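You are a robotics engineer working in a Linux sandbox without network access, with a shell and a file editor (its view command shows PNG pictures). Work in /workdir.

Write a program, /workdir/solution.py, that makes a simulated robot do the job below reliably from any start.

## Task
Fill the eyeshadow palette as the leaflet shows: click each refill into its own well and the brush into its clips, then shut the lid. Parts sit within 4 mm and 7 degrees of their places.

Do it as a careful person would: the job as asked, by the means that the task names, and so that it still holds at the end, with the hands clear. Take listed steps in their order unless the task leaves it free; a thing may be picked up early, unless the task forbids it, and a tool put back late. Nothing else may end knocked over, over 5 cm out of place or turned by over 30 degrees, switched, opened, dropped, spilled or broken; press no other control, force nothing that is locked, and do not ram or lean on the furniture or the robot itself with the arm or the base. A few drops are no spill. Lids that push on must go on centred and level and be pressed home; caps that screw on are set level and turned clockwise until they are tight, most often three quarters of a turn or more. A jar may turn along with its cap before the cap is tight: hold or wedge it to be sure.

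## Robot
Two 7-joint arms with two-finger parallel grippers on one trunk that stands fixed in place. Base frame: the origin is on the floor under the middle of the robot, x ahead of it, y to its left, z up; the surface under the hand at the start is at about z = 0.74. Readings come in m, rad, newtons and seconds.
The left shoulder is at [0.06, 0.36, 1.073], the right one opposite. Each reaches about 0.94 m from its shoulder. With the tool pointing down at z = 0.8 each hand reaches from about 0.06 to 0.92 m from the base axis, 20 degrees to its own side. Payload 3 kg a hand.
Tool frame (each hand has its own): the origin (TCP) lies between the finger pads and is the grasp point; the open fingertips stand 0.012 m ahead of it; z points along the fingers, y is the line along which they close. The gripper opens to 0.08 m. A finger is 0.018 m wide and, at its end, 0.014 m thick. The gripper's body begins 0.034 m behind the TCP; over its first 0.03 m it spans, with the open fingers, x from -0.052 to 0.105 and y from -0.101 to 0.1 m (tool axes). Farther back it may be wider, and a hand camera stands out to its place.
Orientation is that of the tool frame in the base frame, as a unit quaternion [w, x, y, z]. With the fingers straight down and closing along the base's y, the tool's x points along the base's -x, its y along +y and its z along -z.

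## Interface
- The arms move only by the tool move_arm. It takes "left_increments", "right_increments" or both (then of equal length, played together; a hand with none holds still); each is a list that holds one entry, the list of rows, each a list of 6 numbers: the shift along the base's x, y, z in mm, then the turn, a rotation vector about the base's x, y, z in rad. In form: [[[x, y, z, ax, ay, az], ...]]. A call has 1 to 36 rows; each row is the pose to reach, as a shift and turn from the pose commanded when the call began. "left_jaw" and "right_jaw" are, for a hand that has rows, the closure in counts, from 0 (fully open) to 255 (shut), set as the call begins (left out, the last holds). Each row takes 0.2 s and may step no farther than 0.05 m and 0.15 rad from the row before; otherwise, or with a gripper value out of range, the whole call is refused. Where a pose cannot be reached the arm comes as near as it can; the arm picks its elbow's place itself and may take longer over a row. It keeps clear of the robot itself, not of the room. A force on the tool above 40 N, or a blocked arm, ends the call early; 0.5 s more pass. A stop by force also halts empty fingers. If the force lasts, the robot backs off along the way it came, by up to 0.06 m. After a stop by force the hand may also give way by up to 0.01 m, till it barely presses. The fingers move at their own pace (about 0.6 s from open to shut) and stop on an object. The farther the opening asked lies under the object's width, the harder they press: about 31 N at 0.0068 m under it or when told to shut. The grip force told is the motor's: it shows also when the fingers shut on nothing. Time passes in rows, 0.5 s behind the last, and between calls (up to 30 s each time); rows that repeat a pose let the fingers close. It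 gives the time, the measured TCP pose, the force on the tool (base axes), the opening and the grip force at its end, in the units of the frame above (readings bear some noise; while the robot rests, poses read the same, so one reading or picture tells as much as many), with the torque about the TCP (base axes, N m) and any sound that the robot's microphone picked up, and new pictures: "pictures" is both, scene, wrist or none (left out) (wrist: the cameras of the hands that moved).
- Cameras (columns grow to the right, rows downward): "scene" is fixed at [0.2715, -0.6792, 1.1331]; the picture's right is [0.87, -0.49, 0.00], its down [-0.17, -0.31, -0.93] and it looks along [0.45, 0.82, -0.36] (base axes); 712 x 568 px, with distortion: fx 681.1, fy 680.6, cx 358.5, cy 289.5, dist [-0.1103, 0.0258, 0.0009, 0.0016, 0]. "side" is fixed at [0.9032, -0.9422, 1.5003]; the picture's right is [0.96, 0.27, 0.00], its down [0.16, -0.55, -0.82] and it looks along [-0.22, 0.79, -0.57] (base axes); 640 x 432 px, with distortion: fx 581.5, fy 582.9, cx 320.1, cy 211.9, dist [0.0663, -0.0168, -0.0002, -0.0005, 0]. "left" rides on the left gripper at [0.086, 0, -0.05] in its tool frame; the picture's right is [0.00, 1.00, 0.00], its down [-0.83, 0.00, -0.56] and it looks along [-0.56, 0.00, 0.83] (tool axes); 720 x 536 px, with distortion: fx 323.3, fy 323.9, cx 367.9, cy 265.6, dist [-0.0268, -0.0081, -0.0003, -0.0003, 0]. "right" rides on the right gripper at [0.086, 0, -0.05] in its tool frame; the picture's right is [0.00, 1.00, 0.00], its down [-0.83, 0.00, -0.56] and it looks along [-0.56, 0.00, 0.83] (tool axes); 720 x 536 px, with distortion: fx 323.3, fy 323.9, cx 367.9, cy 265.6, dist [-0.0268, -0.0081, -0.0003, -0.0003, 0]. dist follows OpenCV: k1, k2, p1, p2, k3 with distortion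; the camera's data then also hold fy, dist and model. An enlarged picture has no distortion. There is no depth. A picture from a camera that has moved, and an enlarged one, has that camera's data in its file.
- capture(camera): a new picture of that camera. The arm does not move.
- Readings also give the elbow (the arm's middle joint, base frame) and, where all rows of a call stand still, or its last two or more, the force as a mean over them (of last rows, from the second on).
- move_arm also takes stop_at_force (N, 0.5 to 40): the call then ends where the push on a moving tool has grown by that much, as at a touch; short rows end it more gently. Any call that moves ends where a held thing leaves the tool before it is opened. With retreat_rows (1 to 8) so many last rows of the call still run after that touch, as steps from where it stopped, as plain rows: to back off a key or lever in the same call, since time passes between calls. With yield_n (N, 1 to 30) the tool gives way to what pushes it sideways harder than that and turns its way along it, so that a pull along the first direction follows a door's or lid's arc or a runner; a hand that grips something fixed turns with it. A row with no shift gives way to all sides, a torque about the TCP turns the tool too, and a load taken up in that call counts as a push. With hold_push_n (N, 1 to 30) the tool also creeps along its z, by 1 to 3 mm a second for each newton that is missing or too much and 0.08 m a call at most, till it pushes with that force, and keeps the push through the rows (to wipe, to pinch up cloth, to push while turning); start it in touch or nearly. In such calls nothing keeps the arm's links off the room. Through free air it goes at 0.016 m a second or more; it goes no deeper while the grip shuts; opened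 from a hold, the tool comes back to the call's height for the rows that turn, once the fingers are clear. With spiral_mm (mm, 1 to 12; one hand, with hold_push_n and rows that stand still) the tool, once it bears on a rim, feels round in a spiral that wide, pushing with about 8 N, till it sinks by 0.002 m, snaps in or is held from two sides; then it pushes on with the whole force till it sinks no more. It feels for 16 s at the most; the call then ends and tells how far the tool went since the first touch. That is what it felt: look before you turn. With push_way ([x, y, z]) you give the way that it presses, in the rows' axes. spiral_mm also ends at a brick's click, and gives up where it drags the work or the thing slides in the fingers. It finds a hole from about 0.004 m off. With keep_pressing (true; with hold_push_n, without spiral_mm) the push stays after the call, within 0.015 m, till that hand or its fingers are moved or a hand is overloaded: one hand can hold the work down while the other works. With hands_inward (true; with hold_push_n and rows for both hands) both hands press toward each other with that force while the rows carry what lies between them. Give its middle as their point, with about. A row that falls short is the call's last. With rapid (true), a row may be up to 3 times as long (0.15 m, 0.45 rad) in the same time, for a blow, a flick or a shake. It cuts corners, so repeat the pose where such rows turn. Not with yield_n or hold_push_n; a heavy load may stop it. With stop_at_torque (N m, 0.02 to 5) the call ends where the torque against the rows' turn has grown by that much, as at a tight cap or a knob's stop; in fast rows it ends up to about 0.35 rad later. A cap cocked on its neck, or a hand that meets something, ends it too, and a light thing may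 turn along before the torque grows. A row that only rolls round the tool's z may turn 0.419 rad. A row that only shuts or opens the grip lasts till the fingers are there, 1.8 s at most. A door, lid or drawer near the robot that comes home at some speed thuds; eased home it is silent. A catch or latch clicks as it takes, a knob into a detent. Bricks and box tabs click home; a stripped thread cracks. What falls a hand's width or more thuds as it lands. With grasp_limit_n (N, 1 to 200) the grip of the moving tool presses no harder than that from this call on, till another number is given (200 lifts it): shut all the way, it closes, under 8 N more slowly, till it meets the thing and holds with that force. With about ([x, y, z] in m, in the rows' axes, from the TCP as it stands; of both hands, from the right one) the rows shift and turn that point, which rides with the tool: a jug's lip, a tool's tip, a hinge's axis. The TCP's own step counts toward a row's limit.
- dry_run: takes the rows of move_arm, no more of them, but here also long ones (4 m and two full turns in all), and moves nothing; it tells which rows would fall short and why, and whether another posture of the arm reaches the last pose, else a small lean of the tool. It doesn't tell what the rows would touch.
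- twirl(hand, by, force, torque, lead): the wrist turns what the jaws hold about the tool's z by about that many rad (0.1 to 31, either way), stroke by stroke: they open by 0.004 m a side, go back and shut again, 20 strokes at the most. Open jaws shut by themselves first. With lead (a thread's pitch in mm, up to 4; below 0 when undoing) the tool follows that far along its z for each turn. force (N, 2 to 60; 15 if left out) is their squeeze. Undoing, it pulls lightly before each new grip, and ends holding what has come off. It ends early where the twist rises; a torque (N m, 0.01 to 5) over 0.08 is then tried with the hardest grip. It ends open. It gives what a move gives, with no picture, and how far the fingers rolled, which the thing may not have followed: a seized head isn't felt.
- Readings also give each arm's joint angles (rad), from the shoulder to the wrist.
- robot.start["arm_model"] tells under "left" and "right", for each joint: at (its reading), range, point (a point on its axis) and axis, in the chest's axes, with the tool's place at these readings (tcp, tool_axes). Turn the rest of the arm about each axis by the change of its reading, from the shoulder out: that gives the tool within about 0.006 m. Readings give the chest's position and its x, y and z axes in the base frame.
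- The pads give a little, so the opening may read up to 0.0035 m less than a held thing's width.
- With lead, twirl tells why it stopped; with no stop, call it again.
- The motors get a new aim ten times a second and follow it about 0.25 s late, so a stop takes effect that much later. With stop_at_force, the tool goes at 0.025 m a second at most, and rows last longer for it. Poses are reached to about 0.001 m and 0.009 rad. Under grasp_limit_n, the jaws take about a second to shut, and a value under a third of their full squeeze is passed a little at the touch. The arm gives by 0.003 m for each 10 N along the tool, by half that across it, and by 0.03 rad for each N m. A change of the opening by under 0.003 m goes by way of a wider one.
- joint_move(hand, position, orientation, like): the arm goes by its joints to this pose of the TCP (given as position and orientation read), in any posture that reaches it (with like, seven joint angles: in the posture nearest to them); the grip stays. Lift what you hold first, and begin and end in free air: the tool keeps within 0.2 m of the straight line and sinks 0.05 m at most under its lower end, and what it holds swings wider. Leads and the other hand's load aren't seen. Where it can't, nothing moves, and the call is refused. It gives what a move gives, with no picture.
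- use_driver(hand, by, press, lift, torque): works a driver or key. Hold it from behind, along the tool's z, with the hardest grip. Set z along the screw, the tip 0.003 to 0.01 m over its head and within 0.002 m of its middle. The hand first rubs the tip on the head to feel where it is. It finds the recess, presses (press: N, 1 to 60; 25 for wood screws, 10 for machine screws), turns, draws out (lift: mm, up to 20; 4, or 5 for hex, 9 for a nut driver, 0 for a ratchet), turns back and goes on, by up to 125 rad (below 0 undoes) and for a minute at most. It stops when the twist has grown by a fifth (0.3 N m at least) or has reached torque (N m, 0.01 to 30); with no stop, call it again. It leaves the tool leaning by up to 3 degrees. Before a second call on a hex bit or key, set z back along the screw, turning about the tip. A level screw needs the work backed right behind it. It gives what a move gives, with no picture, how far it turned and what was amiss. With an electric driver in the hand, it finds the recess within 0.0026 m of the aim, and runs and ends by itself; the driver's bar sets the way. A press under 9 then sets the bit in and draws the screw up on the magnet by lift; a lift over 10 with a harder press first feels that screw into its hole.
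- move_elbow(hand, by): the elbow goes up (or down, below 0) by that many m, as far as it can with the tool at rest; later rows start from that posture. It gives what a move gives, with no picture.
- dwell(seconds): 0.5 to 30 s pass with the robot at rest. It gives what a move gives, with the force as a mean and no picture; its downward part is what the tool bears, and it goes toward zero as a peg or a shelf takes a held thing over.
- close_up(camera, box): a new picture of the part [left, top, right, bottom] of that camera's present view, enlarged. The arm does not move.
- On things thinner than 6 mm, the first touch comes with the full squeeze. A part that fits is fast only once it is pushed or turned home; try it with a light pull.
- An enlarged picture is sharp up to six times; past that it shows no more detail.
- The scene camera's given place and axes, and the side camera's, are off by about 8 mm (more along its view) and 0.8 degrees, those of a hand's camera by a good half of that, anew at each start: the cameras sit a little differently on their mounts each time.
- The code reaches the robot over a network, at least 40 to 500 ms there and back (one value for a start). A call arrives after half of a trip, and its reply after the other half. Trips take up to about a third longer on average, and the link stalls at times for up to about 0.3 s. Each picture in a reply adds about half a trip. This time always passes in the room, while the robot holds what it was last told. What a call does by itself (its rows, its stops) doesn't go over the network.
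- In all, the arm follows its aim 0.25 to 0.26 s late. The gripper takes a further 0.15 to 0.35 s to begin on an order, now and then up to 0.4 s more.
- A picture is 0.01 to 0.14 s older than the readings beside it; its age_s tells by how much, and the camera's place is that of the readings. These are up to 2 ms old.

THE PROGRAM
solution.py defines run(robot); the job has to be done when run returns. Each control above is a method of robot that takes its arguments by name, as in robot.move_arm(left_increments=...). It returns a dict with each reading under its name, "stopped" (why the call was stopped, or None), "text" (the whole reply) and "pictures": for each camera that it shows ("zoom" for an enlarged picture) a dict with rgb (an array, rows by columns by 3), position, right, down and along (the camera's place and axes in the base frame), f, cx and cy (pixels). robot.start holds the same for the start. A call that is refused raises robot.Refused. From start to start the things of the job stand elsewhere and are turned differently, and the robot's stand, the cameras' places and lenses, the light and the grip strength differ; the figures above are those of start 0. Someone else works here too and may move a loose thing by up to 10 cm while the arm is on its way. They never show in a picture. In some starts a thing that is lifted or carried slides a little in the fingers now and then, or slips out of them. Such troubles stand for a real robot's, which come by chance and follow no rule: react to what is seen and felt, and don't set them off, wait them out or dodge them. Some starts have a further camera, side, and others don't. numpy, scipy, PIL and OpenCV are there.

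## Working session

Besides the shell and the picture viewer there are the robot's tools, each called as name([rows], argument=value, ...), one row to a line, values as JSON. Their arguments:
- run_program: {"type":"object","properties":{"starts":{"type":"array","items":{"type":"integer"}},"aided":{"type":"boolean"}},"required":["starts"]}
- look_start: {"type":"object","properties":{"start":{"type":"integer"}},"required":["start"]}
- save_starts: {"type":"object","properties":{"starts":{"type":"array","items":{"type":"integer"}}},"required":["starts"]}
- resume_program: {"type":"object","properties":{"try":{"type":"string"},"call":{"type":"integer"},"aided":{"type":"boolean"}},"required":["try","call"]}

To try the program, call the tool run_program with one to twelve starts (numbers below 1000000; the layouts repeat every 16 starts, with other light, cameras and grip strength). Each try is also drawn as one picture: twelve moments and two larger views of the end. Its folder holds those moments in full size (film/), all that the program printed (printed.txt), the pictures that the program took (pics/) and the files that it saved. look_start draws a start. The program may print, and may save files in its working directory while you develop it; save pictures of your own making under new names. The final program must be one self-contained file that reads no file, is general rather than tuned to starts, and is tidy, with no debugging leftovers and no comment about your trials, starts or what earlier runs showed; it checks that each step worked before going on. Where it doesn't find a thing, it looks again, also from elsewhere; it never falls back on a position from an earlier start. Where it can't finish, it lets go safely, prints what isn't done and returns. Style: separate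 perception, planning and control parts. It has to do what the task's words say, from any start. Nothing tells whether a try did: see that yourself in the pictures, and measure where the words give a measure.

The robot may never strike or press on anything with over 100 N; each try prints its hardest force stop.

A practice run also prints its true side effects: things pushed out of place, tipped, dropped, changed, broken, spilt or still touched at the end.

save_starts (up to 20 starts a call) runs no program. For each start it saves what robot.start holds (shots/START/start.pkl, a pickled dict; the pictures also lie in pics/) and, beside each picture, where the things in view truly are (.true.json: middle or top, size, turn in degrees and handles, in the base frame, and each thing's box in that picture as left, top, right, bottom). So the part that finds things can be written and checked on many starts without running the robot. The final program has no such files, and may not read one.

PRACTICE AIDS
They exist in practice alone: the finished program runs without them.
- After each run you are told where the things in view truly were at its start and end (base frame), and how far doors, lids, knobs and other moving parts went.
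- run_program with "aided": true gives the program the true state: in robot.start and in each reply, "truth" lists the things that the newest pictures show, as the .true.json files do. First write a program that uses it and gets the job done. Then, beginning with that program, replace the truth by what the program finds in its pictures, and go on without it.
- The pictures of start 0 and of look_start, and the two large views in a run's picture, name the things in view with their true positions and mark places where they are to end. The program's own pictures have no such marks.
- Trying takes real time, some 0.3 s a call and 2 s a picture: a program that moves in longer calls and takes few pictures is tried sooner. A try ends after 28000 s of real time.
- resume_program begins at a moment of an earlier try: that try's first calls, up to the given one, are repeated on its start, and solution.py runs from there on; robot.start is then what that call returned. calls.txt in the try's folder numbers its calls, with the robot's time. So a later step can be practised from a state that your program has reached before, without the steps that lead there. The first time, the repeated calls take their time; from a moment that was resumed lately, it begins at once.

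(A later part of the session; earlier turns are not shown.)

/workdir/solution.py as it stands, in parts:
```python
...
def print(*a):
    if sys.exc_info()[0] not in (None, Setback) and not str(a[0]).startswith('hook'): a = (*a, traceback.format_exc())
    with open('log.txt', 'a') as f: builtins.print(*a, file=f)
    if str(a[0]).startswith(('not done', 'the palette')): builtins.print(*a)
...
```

```bash
cd /workdir; ls; ls runs | tail -5; cat mk.sh; grep -h -E "STRESS|unload" runs/030*/log.txt | head -80
```

```text
build.py
dev
mk.sh
pics
runs
shots
solution.py
src
start0
030_start17
030_start20
030_start23
030_start25
030_start31
cat src/[0-9]_*.py > build.py
[ "$1" = s ] && cp build.py solution.py
[ "$1" = d ] && cat build.py dev/dbg.py > solution.py
true
  unload False [0.09] 0.1
  unload True [-0.24] 0.1
STRESS far pink 0.06346364757899609 2.0227794932852907
  unload False [0.03] 0.0
  unload True [5.43, 0] 1.3
  unload False [-0.19] 0.1
  unload True [0.65, 0] 0.0
  unload False [-0.11] 0.1
  unload True [-0.19] -1.4
  unload False [0.03] 0.2
  unload True [-0.51] 0.1
  unload False [-0.16] 0.1
  unload True [-0.15] 0.1
  unload False [0.0] 0.1
STRESS near brush [0.   0.02]
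  unload True [-0.16] 0.1
  unload False [0.1] 0.1
  unload True [4.21, 0] 0.1
  unload False [-0.23] 0.2
  unload True [-0.06] -0.1
  unload False [0.12] 0.2
  unload True [2.49, 0] 0.4
  unload False [0.05] 0.1
  unload True [0.89, 0] 0.0
STRESS far teal 0.04677083584879002 1.1749400363824876
  unload False [0.03] -0.1
  unload True [-0.42] -0.1
  unload False [0.15] 0.0
  unload True [-0.12] 0.2
  unload False [0.03] 0.2
  unload True [-0.18] 0.1
  unload False [-0.12] -0.1
STRESS near brush [ 0.   -0.02]
  unload True [1.72, 0] 0.1
  unload False [0.2] 0.0
  unload True [0.85, 0] 1.0
  unload False [-0.03] 0.0
  unload True [-0.24] 0.0
  unload False [0.06] -0.1
  unload True [-0.26] -0.1
  unload False [0.02] 0.1
  unload True [-0.25] 0.0
STRESS far teal 0.06787394004415656 4.2814575098982495
  unload False [0.09] 0.2
  unload True [-0.43] 0.0
  unload False [-0.13] -0.1
  unload True [-0.19] 0.0
  unload False [0.02] 0.2
STRESS near orange [-0.02  0.  ]
  unload True [-0.08] 0.0
  unload False [0.04] 0.1
  unload True [-0.34] -0.1
  unload False [-0.03] 0.1
  unload True [2.14, 0] 0.0
  unload False [0.05] 0.0
  unload True [-0.26] 0.0
  unload False [0.29] 0.2
  unload True [0.27] 0.0
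  unload False [-0.17] 0.1
  unload True [1.44, 0] 0.8
  unload False [-0.01] 0.2
  unload True [2.46, 0] 0.3
  unload False [0.07] 0.2
STRESS near teal [0.02 0.  ]
  unload True [0.0] 0.1
  unload False [-0.07] 0.1
  unload True [-0.42] 0.1
  unload False [0.04] 0.2
  unload True [-0.23] 0.0
  unload False [-0.17] 0.2
  unload True [-0.21] -0.1
STRESS far brush 0.08737512400654893 6.31123248911897
  unload False [-0.24] 0.2
  unload True [1.69, 0] 0.8
  unload False [0.09] 0.0
  unload True [0.16] 0.0
  unload False [0.12] 0.0
  unload True [-0.11] 0.0
  unload False [-0.03] 0.0
  unload True [-0.01] 0.1
```

```bash
cd /workdir; wc -l src/*.py; cat dev/lg.sh; sh dev/lg.sh 030 | head -150
```

```text
   208 src/0_geometry.py
   716 src/1_perception.py
   675 src/2_planning.py
   168 src/3_control.py
   507 src/4_job.py
  2274 total
# sh dev/lg.sh RUNPREFIX : setbacks and outcome of each try
for d in runs/$1*; do echo "== $d $(grep -c '^done' $d/log.txt) done; $(tail -1 $d/printed.txt | cut -c1-120)"; grep -n -E "^setback|Traceback|Error|note|blocked" $d/log.txt | cut -c1-150 | head -${2:-12}; done
== runs/030_start16 9 done; the palette is filled and shut
28:setback: the case is no longer where it was
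94:setback: the case is no longer where it was
== runs/030_start17 9 done; the palette is filled and shut
52:setback: the case is no longer where it was
92:setback: the case is no longer where it was
== runs/030_start20 9 done; the palette is filled and shut
53:setback: the case is no longer where it was
82:setback: the case is no longer where it was
== runs/030_start23 9 done; the palette is filled and shut
73:setback: the case is no longer where it was
117:setback: the case is no longer where it was
== runs/030_start25 9 done; the palette is filled and shut
41:setback: the case is no longer where it was
72:setback: the case is no longer where it was
== runs/030_start31 9 done; the palette is filled and shut
40:setback: the case is no longer where it was
98:setback: the case is no longer where it was
114:setback: the brush did not snap in
```

```bash
cd /workdir; sh mk.sh s; python3 -c "import ast;ast.parse(open('solution.py').read());print('ok')"; awk 'length>120' solution.py | wc -l; grep -n -i -E "truth|dbg|debug|open\(|pickle|imwrite|\.save|trial|start [0-9]" solution.py; python3 -m pyflakes solution.py 2>&1 | head; cp solution.py dev/solution_031_clean.py; cat src/0_geometry.py src/3_control.py
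```

```text
ok
0
python3.13: No module named pyflakes
"""Fill an eyeshadow palette as its leaflet shows: six refills, the brush, then the lid.

The parts of this file: geometry and the shapes of things, perception (pictures to poses),
planning (poses to paths), control (paths to calls of the robot) and the job itself.
"""
import copy
import itertools
from collections import namedtuple
from contextlib import suppress
from functools import partial

import cv2
import numpy as np
from scipy.spatial.transform import Rotation

# ======================================================================================
# Geometry.  A pose is a 4 x 4 matrix in the base frame; lengths are in m, angles in rad.
# ======================================================================================

MM = 0.001
DEG = np.pi / 180
UP = np.array([0.0, 0.0, 1.0])


def frame(position=(0, 0, 0), axes=np.eye(3)):
    pose = np.eye(4)
    pose[:3, :3], pose[:3, 3] = axes, position
    return pose


def shift(x=0.0, y=0.0, z=0.0):
    return frame((x, y, z))


def turn(x=0.0, y=0.0, z=0.0):
    return frame(axes=Rotation.from_rotvec((x, y, z)).as_matrix())


def twist(six):
    """The pose made of a shift and a rotation vector."""
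    return frame(six[:3], Rotation.from_rotvec(six[3:]).as_matrix())


def level(x, y, z, yaw):
    return shift(x, y, z) @ turn(z=yaw)


def inverse(pose):
    return frame(-pose[:3, :3].T @ pose[:3, 3], pose[:3, :3].T)


def apply(pose, points):
    return np.asarray(points, float) @ pose[:3, :3].T + pose[:3, 3]


def origin(pose):
    return pose[:3, 3].copy()


def yaw_of(pose):
    return np.arctan2(pose[1, 0], pose[0, 0])


def rotation_vector(axes):
    return Rotation.from_matrix(axes).as_rotvec()


def length(vectors):
    return np.linalg.norm(vectors, axis=-1)


def distance_between(pose, other):
    return length(origin(pose) - origin(other))


def dot(a, b):
    return (a * b).sum(-1)


def unit(vectors):
    return vectors / np.maximum(length(vectors), 1e-12)[..., None]


def wrapped(angle, period=2 * np.pi):
    return (angle + period / 2) % period - period / 2


def angle_between(a, b):
    return np.arccos(np.clip(unit(a) @ unit(b), -1, 1))


Box = namedtuple("Box", "pose half")
CORNERS = np.array(list(itertools.product((-1, 1), repeat=3)), float)


def box(x, y, z, pose=np.eye(4)):
    """The box that spans these ranges (in mm) along the axes of the pose."""
    spans = np.array([x, y, z]) * MM
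    return Box(pose @ frame(spans.mean(1)), np.abs(spans[:, 1] - spans[:, 0]) / 2)


def placed(pose, boxes):
    return [Box(pose @ b.pose, b.half) for b in boxes]


def grown(boxes, by):
    return [Box(b.pose, b.half + by) for b in boxes]


def blocked(eye, points, boxes):
    """Which of the points the boxes hide from the eye."""
    hidden = np.zeros(points.shape[:-1], bool)
    for b in boxes:
        start = apply(inverse(b.pose), eye)
        rays = (points - eye) @ b.pose[:3, :3] + 1e-12
        low, high = (-b.half - start) / rays, (b.half - start) / rays
        enters, leaves = np.minimum(low, high).max(-1), np.maximum(low, high).min(-1)
        hidden |= (enters < leaves) & (enters < 1) & (leaves > 0)
    return hidden


def separation(poses_a, half_a, poses_b, half_b):
    """The gap between pairs of boxes, by separating axes; below zero where they overlap."""
    a, b = poses_a[:, :3, :3].transpose(0, 2, 1), poses_b[:, :3, :3].transpose(0, 2, 1)
    crossed = np.cross(a[:, :, None], b[:, None]).reshape(-1, 9, 3)
    axes = np.concatenate([a, b, unit(crossed + 1e-7)], 1)
    apart = np.abs(axes @ (poses_b[:, :3, 3] - poses_a[:, :3, 3])[..., None])
    extent = (np.abs(axes @ poses_a[:, :3, :3]) @ half_a[..., None]
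              + np.abs(axes @ poses_b[:, :3, :3]) @ half_b[..., None])
    return (apart - extent).max((1, 2))


# ======================================================================================
# Shapes.  The case's frame lies in the middle of its top, with x toward the hinge.
# ======================================================================================

TABLE_HEIGHT, NEAREST_WALL = 0.74, 0.57
CASE_HALF = np.array([60.0, 70.0]) * MM
CASE_HEIGHT = 14 * MM
WELL_HALF = 16.48 * MM
WELL_DEPTH = 5 * MM
WELLS = {"purple": (33, -44), "pink": (33, 0), "cream": (33, 44),      # in the leaflet's order
         "teal": (-15, -44), "brown": (-15, 0), "orange": (-15, 44)}
BRUSH, CASE, LID = "brush", "case", "lid"
PARTS = (*WELLS, BRUSH)
CLIP_LINE, CLIP_SEAT = -45 * MM, 7 * MM
HINGE = 61 * MM
LID_OPEN, LID_LENGTH, LID_THICKNESS = 125 * DEG, 121.5 * MM, 17.4 * MM
REFILL_HALF = np.array([16.0, 16.0, 7.0]) * MM
RING_HALF, REFILL_ROUNDING = 13.75 * MM, 1.25 * MM
BRUSH_RADIUS, HANDLE_HALF, BRUSH_HALF = 5.2 * MM, 31.8 * MM, 58 * MM
BOARD_HALF, BOARD_HEIGHT = np.array([100.0, 75.0]) * MM, 9 * MM
LEAFLET_HALF_WIDTH, LEAFLET_SLOPE, LEAFLET_LEAN = 210 * MM, 297 * MM, 27 * DEG
FINGERTIP = 12 * MM


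def seat_of(name):
    """Where a part ends, in the case's frame."""
    if name == BRUSH:
        return level(CLIP_LINE, 0, CLIP_SEAT, np.pi / 2)
    return shift(*np.array(WELLS[name]) * MM, REFILL_HALF[2] - WELL_DEPTH)


def part_box(name):
    half = np.array([BRUSH_HALF, BRUSH_RADIUS, BRUSH_RADIUS]) if name == BRUSH else REFILL_HALF
    return Box(np.eye(4), half)


def case_boxes(case):
    clips = [box((-54, -36), (side * 23, side * 29), (0, 9), case) for side in (-1, 1)]
    return [box((-60, 60), (-70, 70), (-14, 0), case)] + clips


def lid_frame(case, angle):
    """On the hinge; the lid reaches along -x, and z points out of its outer face."""
    return case @ shift(HINGE) @ turn(y=angle)


def lid_box(lid):
    return box((-LID_LENGTH / MM, 2), (-70, 70), (0, LID_THICKNESS / MM), lid)


def leaflet_face(leaflet):
    """From the middle of the leaflet's foot: z runs up its face, x into it."""
    return leaflet @ turn(y=LEAFLET_LEAN)


def leaflet_boxes(leaflet):
    return [box((0, 5), (-210, 210), (0, 297), leaflet_face(leaflet)),
            box((0, 195), (-210, 210), (0, 4), leaflet),
            box((100, 195), (-210, 210), (0, 190), leaflet)]


def finger_boxes(opening):
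    """The two fingertips and then the two shanks, in the tool's frame."""
    inner = opening / MM / 2
    tips = [box((-9, 9), (s * inner, s * (inner + 14.5)), (-7, 12)) for s in (-1, 1)]
    shanks = [box((-10.5, 10.5), (s * (inner + 5), s * (inner + 26)), (-34, -7)) for s in (-1, 1)]
    return tips + shanks


HAND_BOXES = [box((-20, 20), (-102, 102), (-60, -34)),                      # body
              box((-29, 29), (-104, 104), (-108, -60)),
              box((-53, -25), (-22, 22), (-84, -46)),                       # block
              box((-17, 17), (-15, 15), (-34, 4), shift(86 * MM, 0, -50 * MM) @ turn(y=-34 * DEG)),
              box((25, 85), (-7, 7), (-100, -66)),                          # camera and its strut
              box((-45, 45), (-90, 100), (-155, -108)),                     # last link
              box((-45, 45), (-45, 45), (-260, -155))]


# ======================================================================================
# Control.  Stances become rows of move_arm, and what comes back is checked.
# ======================================================================================

GENTLE_GRIP, FULL_GRIP = 12, 200                                                          # N
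GIVE = 0.3 * MM                                                                           # per N
FAST, CARRYING, SLOW, CREEPING, PRESSING = 40 * MM, 22 * MM, 6 * MM, 2 * MM, 0.5 * MM    # per row
PARKED = {"left": np.array([0.38, 0.40, 1.08, -0.15, -0.2, -0.9]),       # with the camera on the table's middle
          "right": np.array([0.38, -0.40, 1.08, 0.15, -0.2, 0.9])}
PARKED_JOINTS = [-0.2, -0.78, 0.0, 2.81, 0.0, 1.0, -0.9]


class Setback(Exception):
    """A step did not go as planned."""


class Link:
    """The robot, with its latest readings and the sounds that it has heard."""

    def __init__(self, robot):
        self.robot, self.readings, self.sounds = robot, robot.start, []

    def call(self, control, **arguments):
        try:
            reply = getattr(self.robot, control)(**arguments)
        except self.robot.Refused as refusal:
            raise Setback(f"the robot refused {control}: {refusal}") from None
        if "left_position" in reply:
            self.readings = reply
        self.sounds += [line for line in reply["text"].splitlines() if line.startswith("heard")]
        return reply

    def heard(self, *words):
        return any(word in sound for sound in self.sounds for word in words)


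class Arm:
    """One arm with its gripper and camera."""

    def __init__(self, link, hand):
        self.link, self.hand, self.camera = link, hand, Camera()
        self.whole_view = self.camera_in_tool = None
        self.stalls = 0             # the moves in a row that were blocked or fell short

    @property
    def tool(self):
        w, x, y, z = self.link.readings[self.hand + "_orientation"]
        return frame(self.link.readings[self.hand + "_position"], Rotation.from_quat([x, y, z, w]).as_matrix())

    @property
    def stance(self):
        return stances_of(self.hand, self.tool, self.joints[6] * (1 if self.hand == "left" else -1))[0]

    @property
    def joints(self):
        return self.link.readings[self.hand + "_joint angles"]

    @property
    def opening(self):
        return self.link.readings[self.hand + "_grip_width"]

    def boxes(self):
        """The fingers, the hand and the forearm."""
        forearm = Box(arm_at(self.hand, self.tool[None])[1][0], FOREARM_HALF)
        return placed(self.tool, finger_boxes(self.opening) + HAND_BOXES) + [forearm]

    def holds(self, name):
        squeezing = self.link.readings[self.hand + "_gripper_force"] > 5
        return squeezing and self.opening > 0.7 * width_of(name)

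    def play(self, tools, opening=None, **limits):
        """One call through these poses of the tool; tells why it was stopped, if it was."""
        now = self.tool
        rows = [[*(tool[:3, 3] - now[:3, 3]) / MM, *rotation_vector(tool[:3, :3] @ now[:3, :3].T)] for tool in tools]
        arguments = {self.hand + "_increments": [np.array(rows).tolist()]}
        if opening is not None:
            arguments[self.hand + "_jaw"] = round(255 * float(np.clip(1 - opening / WIDEST, 0, 1)))
        arguments.update({key: limit for key, limit in limits.items() if limit is not None})
        return self.link.call("move_arm", **arguments)["stopped"]

    def move(self, goal, pace, opening=None, stop_at_force=None):
        """Straight to a stance, piece by piece; tells whether it got there without such a touch."""
        start = self.stance
        turning = length(goal[3:] - start[3:])
        rows = 1.5 * max(length(goal[:3] - start[:3]) / pace, turning / min(0.11, 8 * pace))
        pieces = int(max(rows / 30, turning / 1.1)) + 1
        times = np.linspace(0, 1, int(rows / pieces) + 3)
        for piece in range(pieces):
            stances = start + np.outer((piece + 3 * times ** 2 - 2 * times ** 3) / pieces, goal - start)
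            stopped = self.play(tools_at(stances[1:]), opening, stop_at_force=stop_at_force)
            if stopped and "blocked" not in stopped:
                if stop_at_force:
                    return False
                raise Setback(f"the {self.hand} arm was stopped: {stopped}")
            if pace > SLOW:
                self.keep_elbow_up()
            if not stopped and 5 * MM < effort(self.stance, stances[-1]) < 30 * MM:
                self.play(tools_at(np.linspace(self.stance, stances[-1], 5)[1:]))
            if stopped or effort(self.stance, stances[-1]) > 8 * MM:
                self.stalls += 1
                self.play(tools_at(np.linspace(self.stance, stances[0], 2 + len(stances))[1:]))
                raise Setback(f"the {self.hand} arm " + ("was blocked" if stopped else "fell short"))
        self.stalls = 0
        return True

    def keep_elbow_up(self):
        """Brings the elbow back into the upright plane that the plans assume, once it has drifted out."""
        near_wall = self.link.readings[self.hand + "_elbow"][1] > NEAREST_WALL - 0.15
        if abs(np.sin(self.joints[1]) * np.sin(self.joints[2])) > (0.15 if near_wall else 0.3):
            self.link.call("move_elbow", hand=self.hand, by=0.3)

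    def unwind(self):
        """Goes by its joints to the parked stance, in a plain posture; a low hand first rises as far as it can."""
        if self.stance[2] < 0.95:
            self.play([shift(z=height) @ self.tool for height in np.linspace(0.02, 0.18, 12)])
        x, y, z, w = Rotation.from_matrix(tools_at(PARKED[self.hand])[0, :3, :3]).as_quat().tolist()
        self.link.call("joint_move", hand=self.hand, position=PARKED[self.hand][:3].tolist(),
                       orientation=[w, x, y, z], like=PARKED_JOINTS)
        self.stalls = 0

    def set_fingers(self, opening, **limits):
        self.play([self.tool] * 2, opening, **limits)

    def unload(self):
        """Rises just clear of whatever the fingertips bear on; they would catch on it as they open or shut."""
        self.play([self.tool] * 3)
        load = self.link.readings[self.hand + "_mean force"][2]
        if load > 0.5:
            self.play([shift(z=0.7 * MM + GIVE * load) @ self.tool] * 2)

    def press(self, direction, travel, force):
        """Creeps along a direction until it meets this force; tells whether it did."""
        steps = np.arange(1, min(int(travel / PRESSING), 36) + 1) * PRESSING
        return bool(self.play([shift(*direction * step) @ self.tool for step in steps], stop_at_force=force))

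    def drag(self, change):
        """Sets the fingertips lightly on what is under them and changes the stance by so much, piece by
        piece; it ends early where they slip off."""
        self.press(-UP, 0.008, 2)
        height = self.stance[2]
        pieces = int(length(change[:3]) / (25 * MM)) + 1
        for _ in range(pieces):
            stances = self.stance + np.outer(np.r_[0, np.linspace(0, 1, 9)] / pieces, change)
            self.play(tools_at(stances), hold_push_n=3, push_way=[0, 0, -1])
            if self.stance[2] < height - 3 * MM:
                break

    def view_of(self, picture, allowance):
        boxes = grown(finger_boxes(self.opening) + HAND_BOXES[:1], allowance)
        return View(picture, self.camera, placed(self.tool, boxes))

    def look(self):
        self.whole_view = self.view_of(self.link.call("capture", camera=self.hand)["pictures"][self.hand], 5 * MM)
        self.camera_in_tool = inverse(self.tool) @ self.whole_view.told
        return self.whole_view

    def look_at(self, point, radius):
        """An enlarged picture of what lies within a radius of a point."""
        if self.whole_view is None:
            self.look()
        seen = apply(inverse(self.tool @ self.camera_in_tool @ self.camera.mount), point)
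        size = np.array(self.whole_view.raw.shape[1::-1])
        half = size / 2 * np.clip(2 * radius * self.whole_view.lens[0, 0] / max(seen[2], 0.02) / size[1], 1 / 6, 0.95)
        middle = np.clip(self.whole_view.pixels(seen), half, size - half)
        part = [int(value) for value in (*(middle - half), *(middle + half))]
        return self.view_of(self.link.call("close_up", camera=self.hand, box=part)["pictures"]["zoom"], MM)
```

run_program(starts=[80,81,82,83,84,85,86,87])

```text
start 80: the program ran to its end; ended at 586 s after 300 calls; force stops 0; side effects: none; picture: runs/031_start80/film.png
truly, at the start (base frame, m): palette case middle [0.621, -0.036, 0.751], turned 126.0 degrees; cream eyeshadow refill middle [0.626, 0.088, 0.747], turned -5.0 degrees; pink eyeshadow refill middle [0.807, -0.014, 0.747], turned 12.0 degrees; purple eyeshadow refill middle [0.782, 0.054, 0.747], turned -84.0 degrees; orange eyeshadow refill middle [0.757, 0.114, 0.747], turned -42.0 degrees; brown eyeshadow refill middle [0.731, 0.217, 0.752], turned -86.0 degrees; teal eyeshadow refill middle [0.745, -0.242, 0.756], turned -48.0 degrees; eyeshadow brush middle [0.673, -0.238, 0.754], turned -46.0 degrees; palette lid middle [0.534, -0.1, 0.797], turned to 125.0 degrees (shut 0.0, open 125.0); refill board middle [0.637, 0.234, 0.744], turned -119.0 degrees; brush board middle [0.67, -0.301, 0.75], turned -119.0 degrees
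truly, at the end (base frame, m): palette case middle [0.621, -0.036, 0.751], turned 126.0 degrees; cream eyeshadow refill middle [0.62, -0.091, 0.756], turned -54.0 degrees; pink eyeshadow refill middle [0.594, -0.056, 0.756], turned -144.0 degrees; purple eyeshadow refill middle [0.568, -0.02, 0.756], turned 126.0 degrees; orange eyeshadow refill middle [0.659, -0.063, 0.756], turned -54.0 degrees; brown eyeshadow refill middle [0.633, -0.028, 0.756], turned -54.0 degrees; teal eyeshadow refill middle [0.607, 0.008, 0.756], turned 36.0 degrees; eyeshadow brush middle [0.657, -0.01, 0.761], turned -54.0 degrees; refill board middle [0.637, 0.234, 0.744], turned -119.0 degrees; brush board middle [0.67, -0.302, 0.75], turned -119.0 degrees; palette lid middle [0.621, -0.036, 0.767], turned to -0.0 degrees (shut 0.0, open 125.0)
truly, parts that move: palette lid turns from 0 (shut) to 125 (open) degrees: 125 at the start, -0 to 125 on the way, -0 at the end
done: finding the things
done: putting in the purple
done: putting in the pink
done: putting in the cream
done: putting in the teal
setback: the brown is no longer where it was
done: putting in the brown
done: putting in the orange
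done: putting in the brush
done: shutting the lid
the palette is filled and shut

start 81: the program ran to its end; ended at 571 s after 254 calls; force stops 0; side effects: none; picture: runs/031_start81/film.png
truly, at the start (base frame, m): palette case middle [0.649, -0.025, 0.751], turned -90.0 degrees; cream eyeshadow refill middle [0.491, 0.053, 0.747], turned -9.0 degrees; pink eyeshadow refill middle [0.749, -0.155, 0.756], turned 42.0 degrees; purple eyeshadow refill middle [0.589, 0.224, 0.753], turned -6.0 degrees; orange eyeshadow refill middle [0.781, 0.357, 0.747], turned -99.0 degrees; brown eyeshadow refill middle [0.676, 0.388, 0.747], turned -176.0 degrees; teal eyeshadow refill middle [0.7, -0.274, 0.756], turned -63.0 degrees; eyeshadow brush middle [0.541, -0.209, 0.745], turned -49.0 degrees; brush board middle [0.691, -0.219, 0.75], turned -92.0 degrees; refill board middle [0.673, 0.255, 0.744], turned -90.0 degrees; palette lid middle [0.756, -0.025, 0.797], turned to 125.0 degrees (shut 0.0, open 125.0)
truly, at the end (base frame, m): palette case middle [0.649, -0.025, 0.751], turned -90.0 degrees; cream eyeshadow refill middle [0.681, 0.02, 0.756], turned 1.0 degrees; pink eyeshadow refill middle [0.682, -0.024, 0.756], turned 1.0 degrees; purple eyeshadow refill middle [0.682, -0.068, 0.756], turned 0.0 degrees; orange eyeshadow refill middle [0.633, 0.019, 0.756], turned -89.0 degrees; brown eyeshadow refill middle [0.634, -0.025, 0.756], turned -179.0 degrees; teal eyeshadow refill middle [0.634, -0.069, 0.756], turned 0.0 degrees; eyeshadow brush middle [0.604, -0.025, 0.761], turned -90.0 degrees; brush board middle [0.691, -0.219, 0.75], turned -92.0 degrees; refill board middle [0.673, 0.255, 0.744], turned -90.0 degrees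; palette lid middle [0.648, -0.025, 0.767], turned to -0.0 degrees (shut 0.0, open 125.0)
truly, parts that move: palette lid turns from 0 (shut) to 125 (open) degrees: 125 at the start, -0 to 125 on the way, -0 at the end
done: finding the things
done: putting in the purple
done: putting in the pink
done: putting in the cream
done: putting in the teal
done: putting in the brown
done: putting in the orange
done: putting in the brush
done: shutting the lid
the palette is filled and shut

start 82: the program ran to its end; ended at 592 s after 306 calls; force stops 0; side effects: none; picture: runs/031_start82/film.png
truly, at the start (base frame, m): palette case middle [0.565, 0.132, 0.751], turned -42.0 degrees; cream eyeshadow refill middle [0.734, 0.131, 0.747], turned -56.0 degrees; pink eyeshadow refill middle [0.718, 0.047, 0.747], turned -42.0 degrees; purple eyeshadow refill middle [0.592, 0.361, 0.752], turned 91.0 degrees; orange eyeshadow refill middle [0.668, 0.433, 0.756], turned 2.0 degrees; brown eyeshadow refill middle [0.581, 0.435, 0.752], turned 103.0 degrees; teal eyeshadow refill middle [0.751, -0.205, 0.756], turned -26.0 degrees; eyeshadow brush middle [0.553, -0.12, 0.745], turned -125.0 degrees; palette lid middle [0.637, 0.212, 0.797], turned to 125.0 degrees (shut 0.0, open 125.0); refill board middle [0.679, 0.391, 0.744], turned -79.0 degrees; brush board middle [0.707, -0.111, 0.75], turned -95.0 degrees; palette leaflet middle [0.91, 0.104, 0.873], turned -88.0 degrees
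truly, at the end (base frame, m): palette case middle [0.564, 0.132, 0.751], turned -42.0 degrees; cream eyeshadow refill middle [0.554, 0.186, 0.756], turned -42.0 degrees; pink eyeshadow refill middle [0.587, 0.157, 0.756], turned -43.0 degrees; purple eyeshadow refill middle [0.619, 0.127, 0.756], turned -132.0 degrees; orange eyeshadow refill middle [0.522, 0.151, 0.756], turned -42.0 degrees; brown eyeshadow refill middle [0.554, 0.121, 0.756], turned 138.0 degrees; teal eyeshadow refill middle [0.587, 0.092, 0.756], turned -42.0 degrees; eyeshadow brush middle [0.534, 0.099, 0.761], turned -42.0 degrees; refill board middle [0.679, 0.391, 0.744], turned -79.0 degrees; palette lid middle [0.564, 0.132, 0.767], turned to -0.0 degrees (shut 0.0, open 125.0); brush board middle [0.707, -0.111, 0.75], turned -95.0 degrees; palette leaflet middle [0.91, 0.104, 0.873], turned -88.0 degrees
truly, parts that move: palette lid turns from 0 (shut) to 125 (open) degrees: 125 at the start, -0 to 125 on the way, -0 at the end
done: finding the things
done: putting in the purple
done: putting in the pink
done: putting in the cream
done: putting in the teal
done: putting in the brown
done: putting in the orange
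done: putting in the brush
done: shutting the lid
the palette is filled and shut

start 83: the program ran to its end; ended at 763 s after 370 calls; force stops 0; side effects: none; picture: runs/031_start83/film.png
truly, at the start (base frame, m): palette case middle [0.603, 0.156, 0.751], turned -91.0 degrees; cream eyeshadow refill middle [0.568, 0.272, 0.747], turned 159.0 degrees; pink eyeshadow refill middle [0.826, -0.161, 0.747], turned -101.0 degrees; purple eyeshadow refill middle [0.657, 0.537, 0.747], turned -17.0 degrees; orange eyeshadow refill middle [0.657, 0.28, 0.747], turned -116.0 degrees; brown eyeshadow refill middle [0.913, 0.4, 0.747], turned -93.0 degrees; teal eyeshadow refill middle [0.664, -0.057, 0.756], turned -88.0 degrees; eyeshadow brush middle [0.73, 0.074, 0.745], turned 178.0 degrees; palette lid middle [0.711, 0.154, 0.797], turned to 125.0 degrees (shut 0.0, open 125.0); brush board middle [0.661, -0.045, 0.75], turned -99.0 degrees; refill board middle [0.673, 0.405, 0.744], turned -90.0 degrees; palette leaflet middle [0.914, 0.144, 0.873], turned -90.0 degrees
truly, at the end (base frame, m): palette case middle [0.603, 0.157, 0.751], turned -91.0 degrees; cream eyeshadow refill middle [0.637, 0.2, 0.756], turned 179.0 degrees; pink eyeshadow refill middle [0.636, 0.156, 0.756], turned 178.0 degrees; purple eyeshadow refill middle [0.636, 0.112, 0.756], turned -91.0 degrees; orange eyeshadow refill middle [0.589, 0.201, 0.756], turned 179.0 degrees; brown eyeshadow refill middle [0.588, 0.157, 0.756], turned -91.0 degrees; teal eyeshadow refill middle [0.588, 0.113, 0.756], turned -91.0 degrees; eyeshadow brush middle [0.558, 0.157, 0.761], turned -91.0 degrees; palette lid middle [0.603, 0.157, 0.767], turned to -0.0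 degrees (shut 0.0, open 125.0); brush board middle [0.661, -0.045, 0.75], turned -99.0 degrees; refill board middle [0.673, 0.405, 0.744], turned -90.0 degrees; palette leaflet middle [0.914, 0.144, 0.873], turned -90.0 degrees
truly, parts that move: palette lid turns from 0 (shut) to 125 (open) degrees: 125 at the start, -0 to 125 on the way, -0 at the end
done: finding the things
done: putting in the purple
done: putting in the pink
done: putting in the cream
done: putting in the teal
done: putting in the brown
done: putting in the orange
setback: the brush is no longer where it was
done: putting in the brush
done: shutting the lid
the palette is filled and shut

start 84: the program ran to its end; ended at 602 s after 323 calls; force stops 0; side effects: none; picture: runs/031_start84/film.png
truly, at the start (base frame, m): palette case middle [0.679, 0.031, 0.751], turned 162.0 degrees; cream eyeshadow refill middle [0.773, 0.362, 0.752], turned 11.0 degrees; pink eyeshadow refill middle [0.55, -0.173, 0.747], turned -173.0 degrees; purple eyeshadow refill middle [0.511, 0.18, 0.747], turned -18.0 degrees; orange eyeshadow refill middle [0.516, 0.308, 0.747], turned -153.0 degrees; brown eyeshadow refill middle [0.648, 0.193, 0.756], turned -120.0 degrees; teal eyeshadow refill middle [0.73, -0.296, 0.756], turned 121.0 degrees; eyeshadow brush middle [0.772, -0.187, 0.745], turned 100.0 degrees; brush board middle [0.674, -0.212, 0.75], turned -94.0 degrees; palette lid middle [0.645, -0.071, 0.797], turned to 125.0 degrees (shut 0.0, open 125.0); refill board middle [0.689, 0.251, 0.744], turned -94.0 degrees; palette leaflet middle [0.911, 0.01, 0.873], turned -90.0 degrees
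truly, at the end (base frame, m): palette case middle [0.679, 0.031, 0.751], turned 162.0 degrees; cream eyeshadow refill middle [0.71, -0.014, 0.756], turned -17.0 degrees; pink eyeshadow refill middle [0.668, -0.001, 0.756], turned 161.0 degrees; purple eyeshadow refill middle [0.627, 0.013, 0.756], turned -18.0 degrees; orange eyeshadow refill middle [0.725, 0.031, 0.756], turned -108.0 degrees; brown eyeshadow refill middle [0.683, 0.045, 0.756], turned -108.0 degrees; teal eyeshadow refill middle [0.642, 0.059, 0.756], turned 162.0 degrees; eyeshadow brush middle [0.693, 0.074, 0.761], turned -18.0 degrees; brush board middle [0.674, -0.212, 0.75], turned -94.0 degrees; refill board middle [0.689, 0.251, 0.744], turned -94.0 degrees; palette lid middle [0.679, 0.031, 0.767], turned to -0.0 degrees (shut 0.0, open 125.0); palette leaflet middle [0.911, 0.01, 0.873], turned -90.0 degrees
truly, parts that move: palette lid turns from 0 (shut) to 125 (open) degrees: 125 at the start, -0 to 125 on the way, -0 at the end
done: finding the things
done: putting in the purple
setback: the left arm was stopped: stopped in row 9 (left hand): the held thing left the tool; the commanded pose is now the measured one
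done: putting in the pink
done: putting in the cream
done: putting in the teal
done: putting in the brown
done: putting in the orange
done: putting in the brush
done: shutting the lid
the palette is filled and shut

start 85: the program ran to its end; ended at 507 s after 265 calls; force stops 0; side effects: none; picture: runs/031_start85/film.png
truly, at the start (base frame, m): palette case middle [0.661, -0.056, 0.751], turned -82.0 degrees; cream eyeshadow refill middle [0.695, 0.189, 0.756], turned -74.0 degrees; pink eyeshadow refill middle [0.544, -0.307, 0.747], turned 83.0 degrees; purple eyeshadow refill middle [0.639, 0.073, 0.747], turned -9.0 degrees; orange eyeshadow refill middle [0.683, 0.336, 0.747], turned 109.0 degrees; brown eyeshadow refill middle [0.601, 0.215, 0.747], turned 96.0 degrees; teal eyeshadow refill middle [0.688, -0.398, 0.747], turned -22.0 degrees; eyeshadow brush middle [0.725, -0.286, 0.754], turned 4.0 degrees; brush board middle [0.663, -0.26, 0.75], turned -87.0 degrees; refill board middle [0.695, 0.211, 0.744], turned -87.0 degrees; palette lid middle [0.768, -0.041, 0.797], turned to 125.0 degrees (shut 0.0, open 125.0); palette leaflet middle [0.9, 0.064, 0.873], turned -91.0 degrees
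truly, at the end (base frame, m): palette case middle [0.662, -0.055, 0.751], turned -81.0 degrees; cream eyeshadow refill middle [0.688, -0.007, 0.756], turned -81.0 degrees; pink eyeshadow refill middle [0.694, -0.05, 0.756], turned 99.0 degrees; purple eyeshadow refill middle [0.701, -0.094, 0.756], turned -81.0 degrees; orange eyeshadow refill middle [0.64, -0.014, 0.756], turned 99.0 degrees; brown eyeshadow refill middle [0.647, -0.058, 0.756], turned 99.0 degrees; teal eyeshadow refill middle [0.654, -0.101, 0.756], turned -81.0 degrees; eyeshadow brush middle [0.617, -0.062, 0.761], turned -81.0 degrees; brush board middle [0.663, -0.26, 0.75], turned -87.0 degrees; refill board middle [0.695, 0.211, 0.744], turned -87.0 degrees; palette lid middle [0.662, -0.055, 0.767], turned to -0.0 degrees (shut 0.0, open 125.0); palette leaflet middle [0.9, 0.064, 0.873], turned -91.0 degrees
truly, parts that move: palette lid turns from 0 (shut) to 125 (open) degrees: 125 at the start, -0 to 125 on the way, -0 at the end
done: finding the things
done: putting in the purple
done: putting in the pink
done: putting in the cream
done: putting in the teal
done: putting in the brown
done: putting in the orange
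done: putting in the brush
done: shutting the lid
the palette is filled and shut

start 86: the program ran to its end; ended at 634 s after 318 calls; force stops 0; side effects: none; picture: runs/031_start86/film.png
truly, at the start (base frame, m): palette case middle [0.626, 0.08, 0.751], turned 103.0 degrees; cream eyeshadow refill middle [0.732, 0.277, 0.756], turned -36.0 degrees; pink eyeshadow refill middle [0.635, -0.244, 0.756], turned -96.0 degrees; purple eyeshadow refill middle [0.74, 0.039, 0.747], turned 178.0 degrees; orange eyeshadow refill middle [0.7, 0.212, 0.756], turned -34.0 degrees; brown eyeshadow refill middle [0.615, 0.259, 0.756], turned 100.0 degrees; teal eyeshadow refill middle [0.735, -0.114, 0.747], turned 89.0 degrees; eyeshadow brush middle [0.714, -0.044, 0.745], turned 9.0 degrees; palette lid middle [0.521, 0.056, 0.797], turned to 125.0 degrees (shut 0.0, open 125.0); brush board middle [0.585, -0.198, 0.75], turned -72.0 degrees; refill board middle [0.672, 0.306, 0.744], turned -84.0 degrees
truly, at the end (base frame, m): palette case middle [0.626, 0.08, 0.751], turned 103.0 degrees; cream eyeshadow refill middle [0.604, 0.03, 0.756], turned -77.0 degrees; pink eyeshadow refill middle [0.594, 0.073, 0.756], turned -77.0 degrees; purple eyeshadow refill middle [0.584, 0.116, 0.756], turned 13.0 degrees; orange eyeshadow refill middle [0.65, 0.041, 0.756], turned -77.0 degrees; brown eyeshadow refill middle [0.641, 0.084, 0.756], turned 103.0 degrees; teal eyeshadow refill middle [0.631, 0.127, 0.756], turned 103.0 degrees; eyeshadow brush middle [0.67, 0.09, 0.761], turned -77.0 degrees; brush board middle [0.585, -0.198, 0.75], turned -72.0 degrees; palette lid middle [0.626, 0.08, 0.767], turned to -0.0 degrees (shut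 0.0, open 125.0); refill board middle [0.672, 0.306, 0.744], turned -84.0 degrees
truly, parts that move: palette lid turns from 0 (shut) to 125 (open) degrees: 125 at the start, -0 to 125 on the way, -0 at the end
done: finding the things
done: putting in the purple
done: putting in the pink
done: putting in the cream
done: putting in the teal
setback: the left arm was stopped: stopped in row 10 (left hand): the held thing left the tool; the commanded pose is now the measured one
setback: the left arm was stopped: stopped in row 9 (left hand): the held thing left the tool; the commanded pose is now the measured one
done: putting in the brown
done: putting in the orange
setback: the right arm was stopped: stopped in row 10 (right hand): the held thing left the tool; the commanded pose is now the measured one
done: putting in the brush
done: shutting the lid
the palette is filled and shut

start 87: the program ran to its end; ended at 804 s after 377 calls; force stops 0; side effects: none; picture: runs/031_start87/film.png
truly, at the start (base frame, m): palette case middle [0.631, 0.095, 0.751], turned 15.0 degrees; cream eyeshadow refill middle [0.539, 0.235, 0.747], turned -56.0 degrees; pink eyeshadow refill middle [0.729, -0.233, 0.747], turned 43.0 degrees; purple eyeshadow refill middle [0.758, 0.177, 0.747], turned 81.0 degrees; orange eyeshadow refill middle [0.654, 0.322, 0.756], turned -109.0 degrees; brown eyeshadow refill middle [0.82, 0.348, 0.747], turned -126.0 degrees; teal eyeshadow refill middle [0.736, -0.036, 0.747], turned -161.0 degrees; eyeshadow brush middle [0.574, -0.211, 0.754], turned -161.0 degrees; palette lid middle [0.603, 0.199, 0.797], turned to 125.0 degrees (shut 0.0, open 125.0); refill board middle [0.675, 0.342, 0.744], turned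 -90.0 degrees; brush board middle [0.579, -0.139, 0.75], turned -74.0 degrees
truly, at the end (base frame, m): palette case middle [0.631, 0.095, 0.751], turned 15.0 degrees; cream eyeshadow refill middle [0.58, 0.115, 0.756], turned 15.0 degrees; pink eyeshadow refill middle [0.622, 0.127, 0.756], turned 15.0 degrees; purple eyeshadow refill middle [0.665, 0.139, 0.756], turned 105.0 degrees; orange eyeshadow refill middle [0.593, 0.069, 0.756], turned -75.0 degrees; brown eyeshadow refill middle [0.635, 0.081, 0.756], turned -164.0 degrees; teal eyeshadow refill middle [0.678, 0.092, 0.756], turned -75.0 degrees; eyeshadow brush middle [0.643, 0.052, 0.761], turned -165.0 degrees; refill board middle [0.675, 0.342, 0.744], turned -90.0 degrees; brush board middle [0.58, -0.14, 0.75], turned -74.0 degrees; palette lid middle [0.631, 0.095, 0.767], turned to -0.0 degrees (shut 0.0, open 125.0)
truly, parts that move: palette lid turns from 0 (shut) to 125 (open) degrees: 125 at the start, -0 to 125 on the way, -0 at the end
done: finding the things
setback: the purple is no longer where it was
done: putting in the purple
done: putting in the pink
setback: the lid does not give way
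done: putting in the cream
done: putting in the teal
done: putting in the brown
done: putting in the orange
setback: the brush did not snap in
done: putting in the brush
done: shutting the lid
the palette is filled and shut
```

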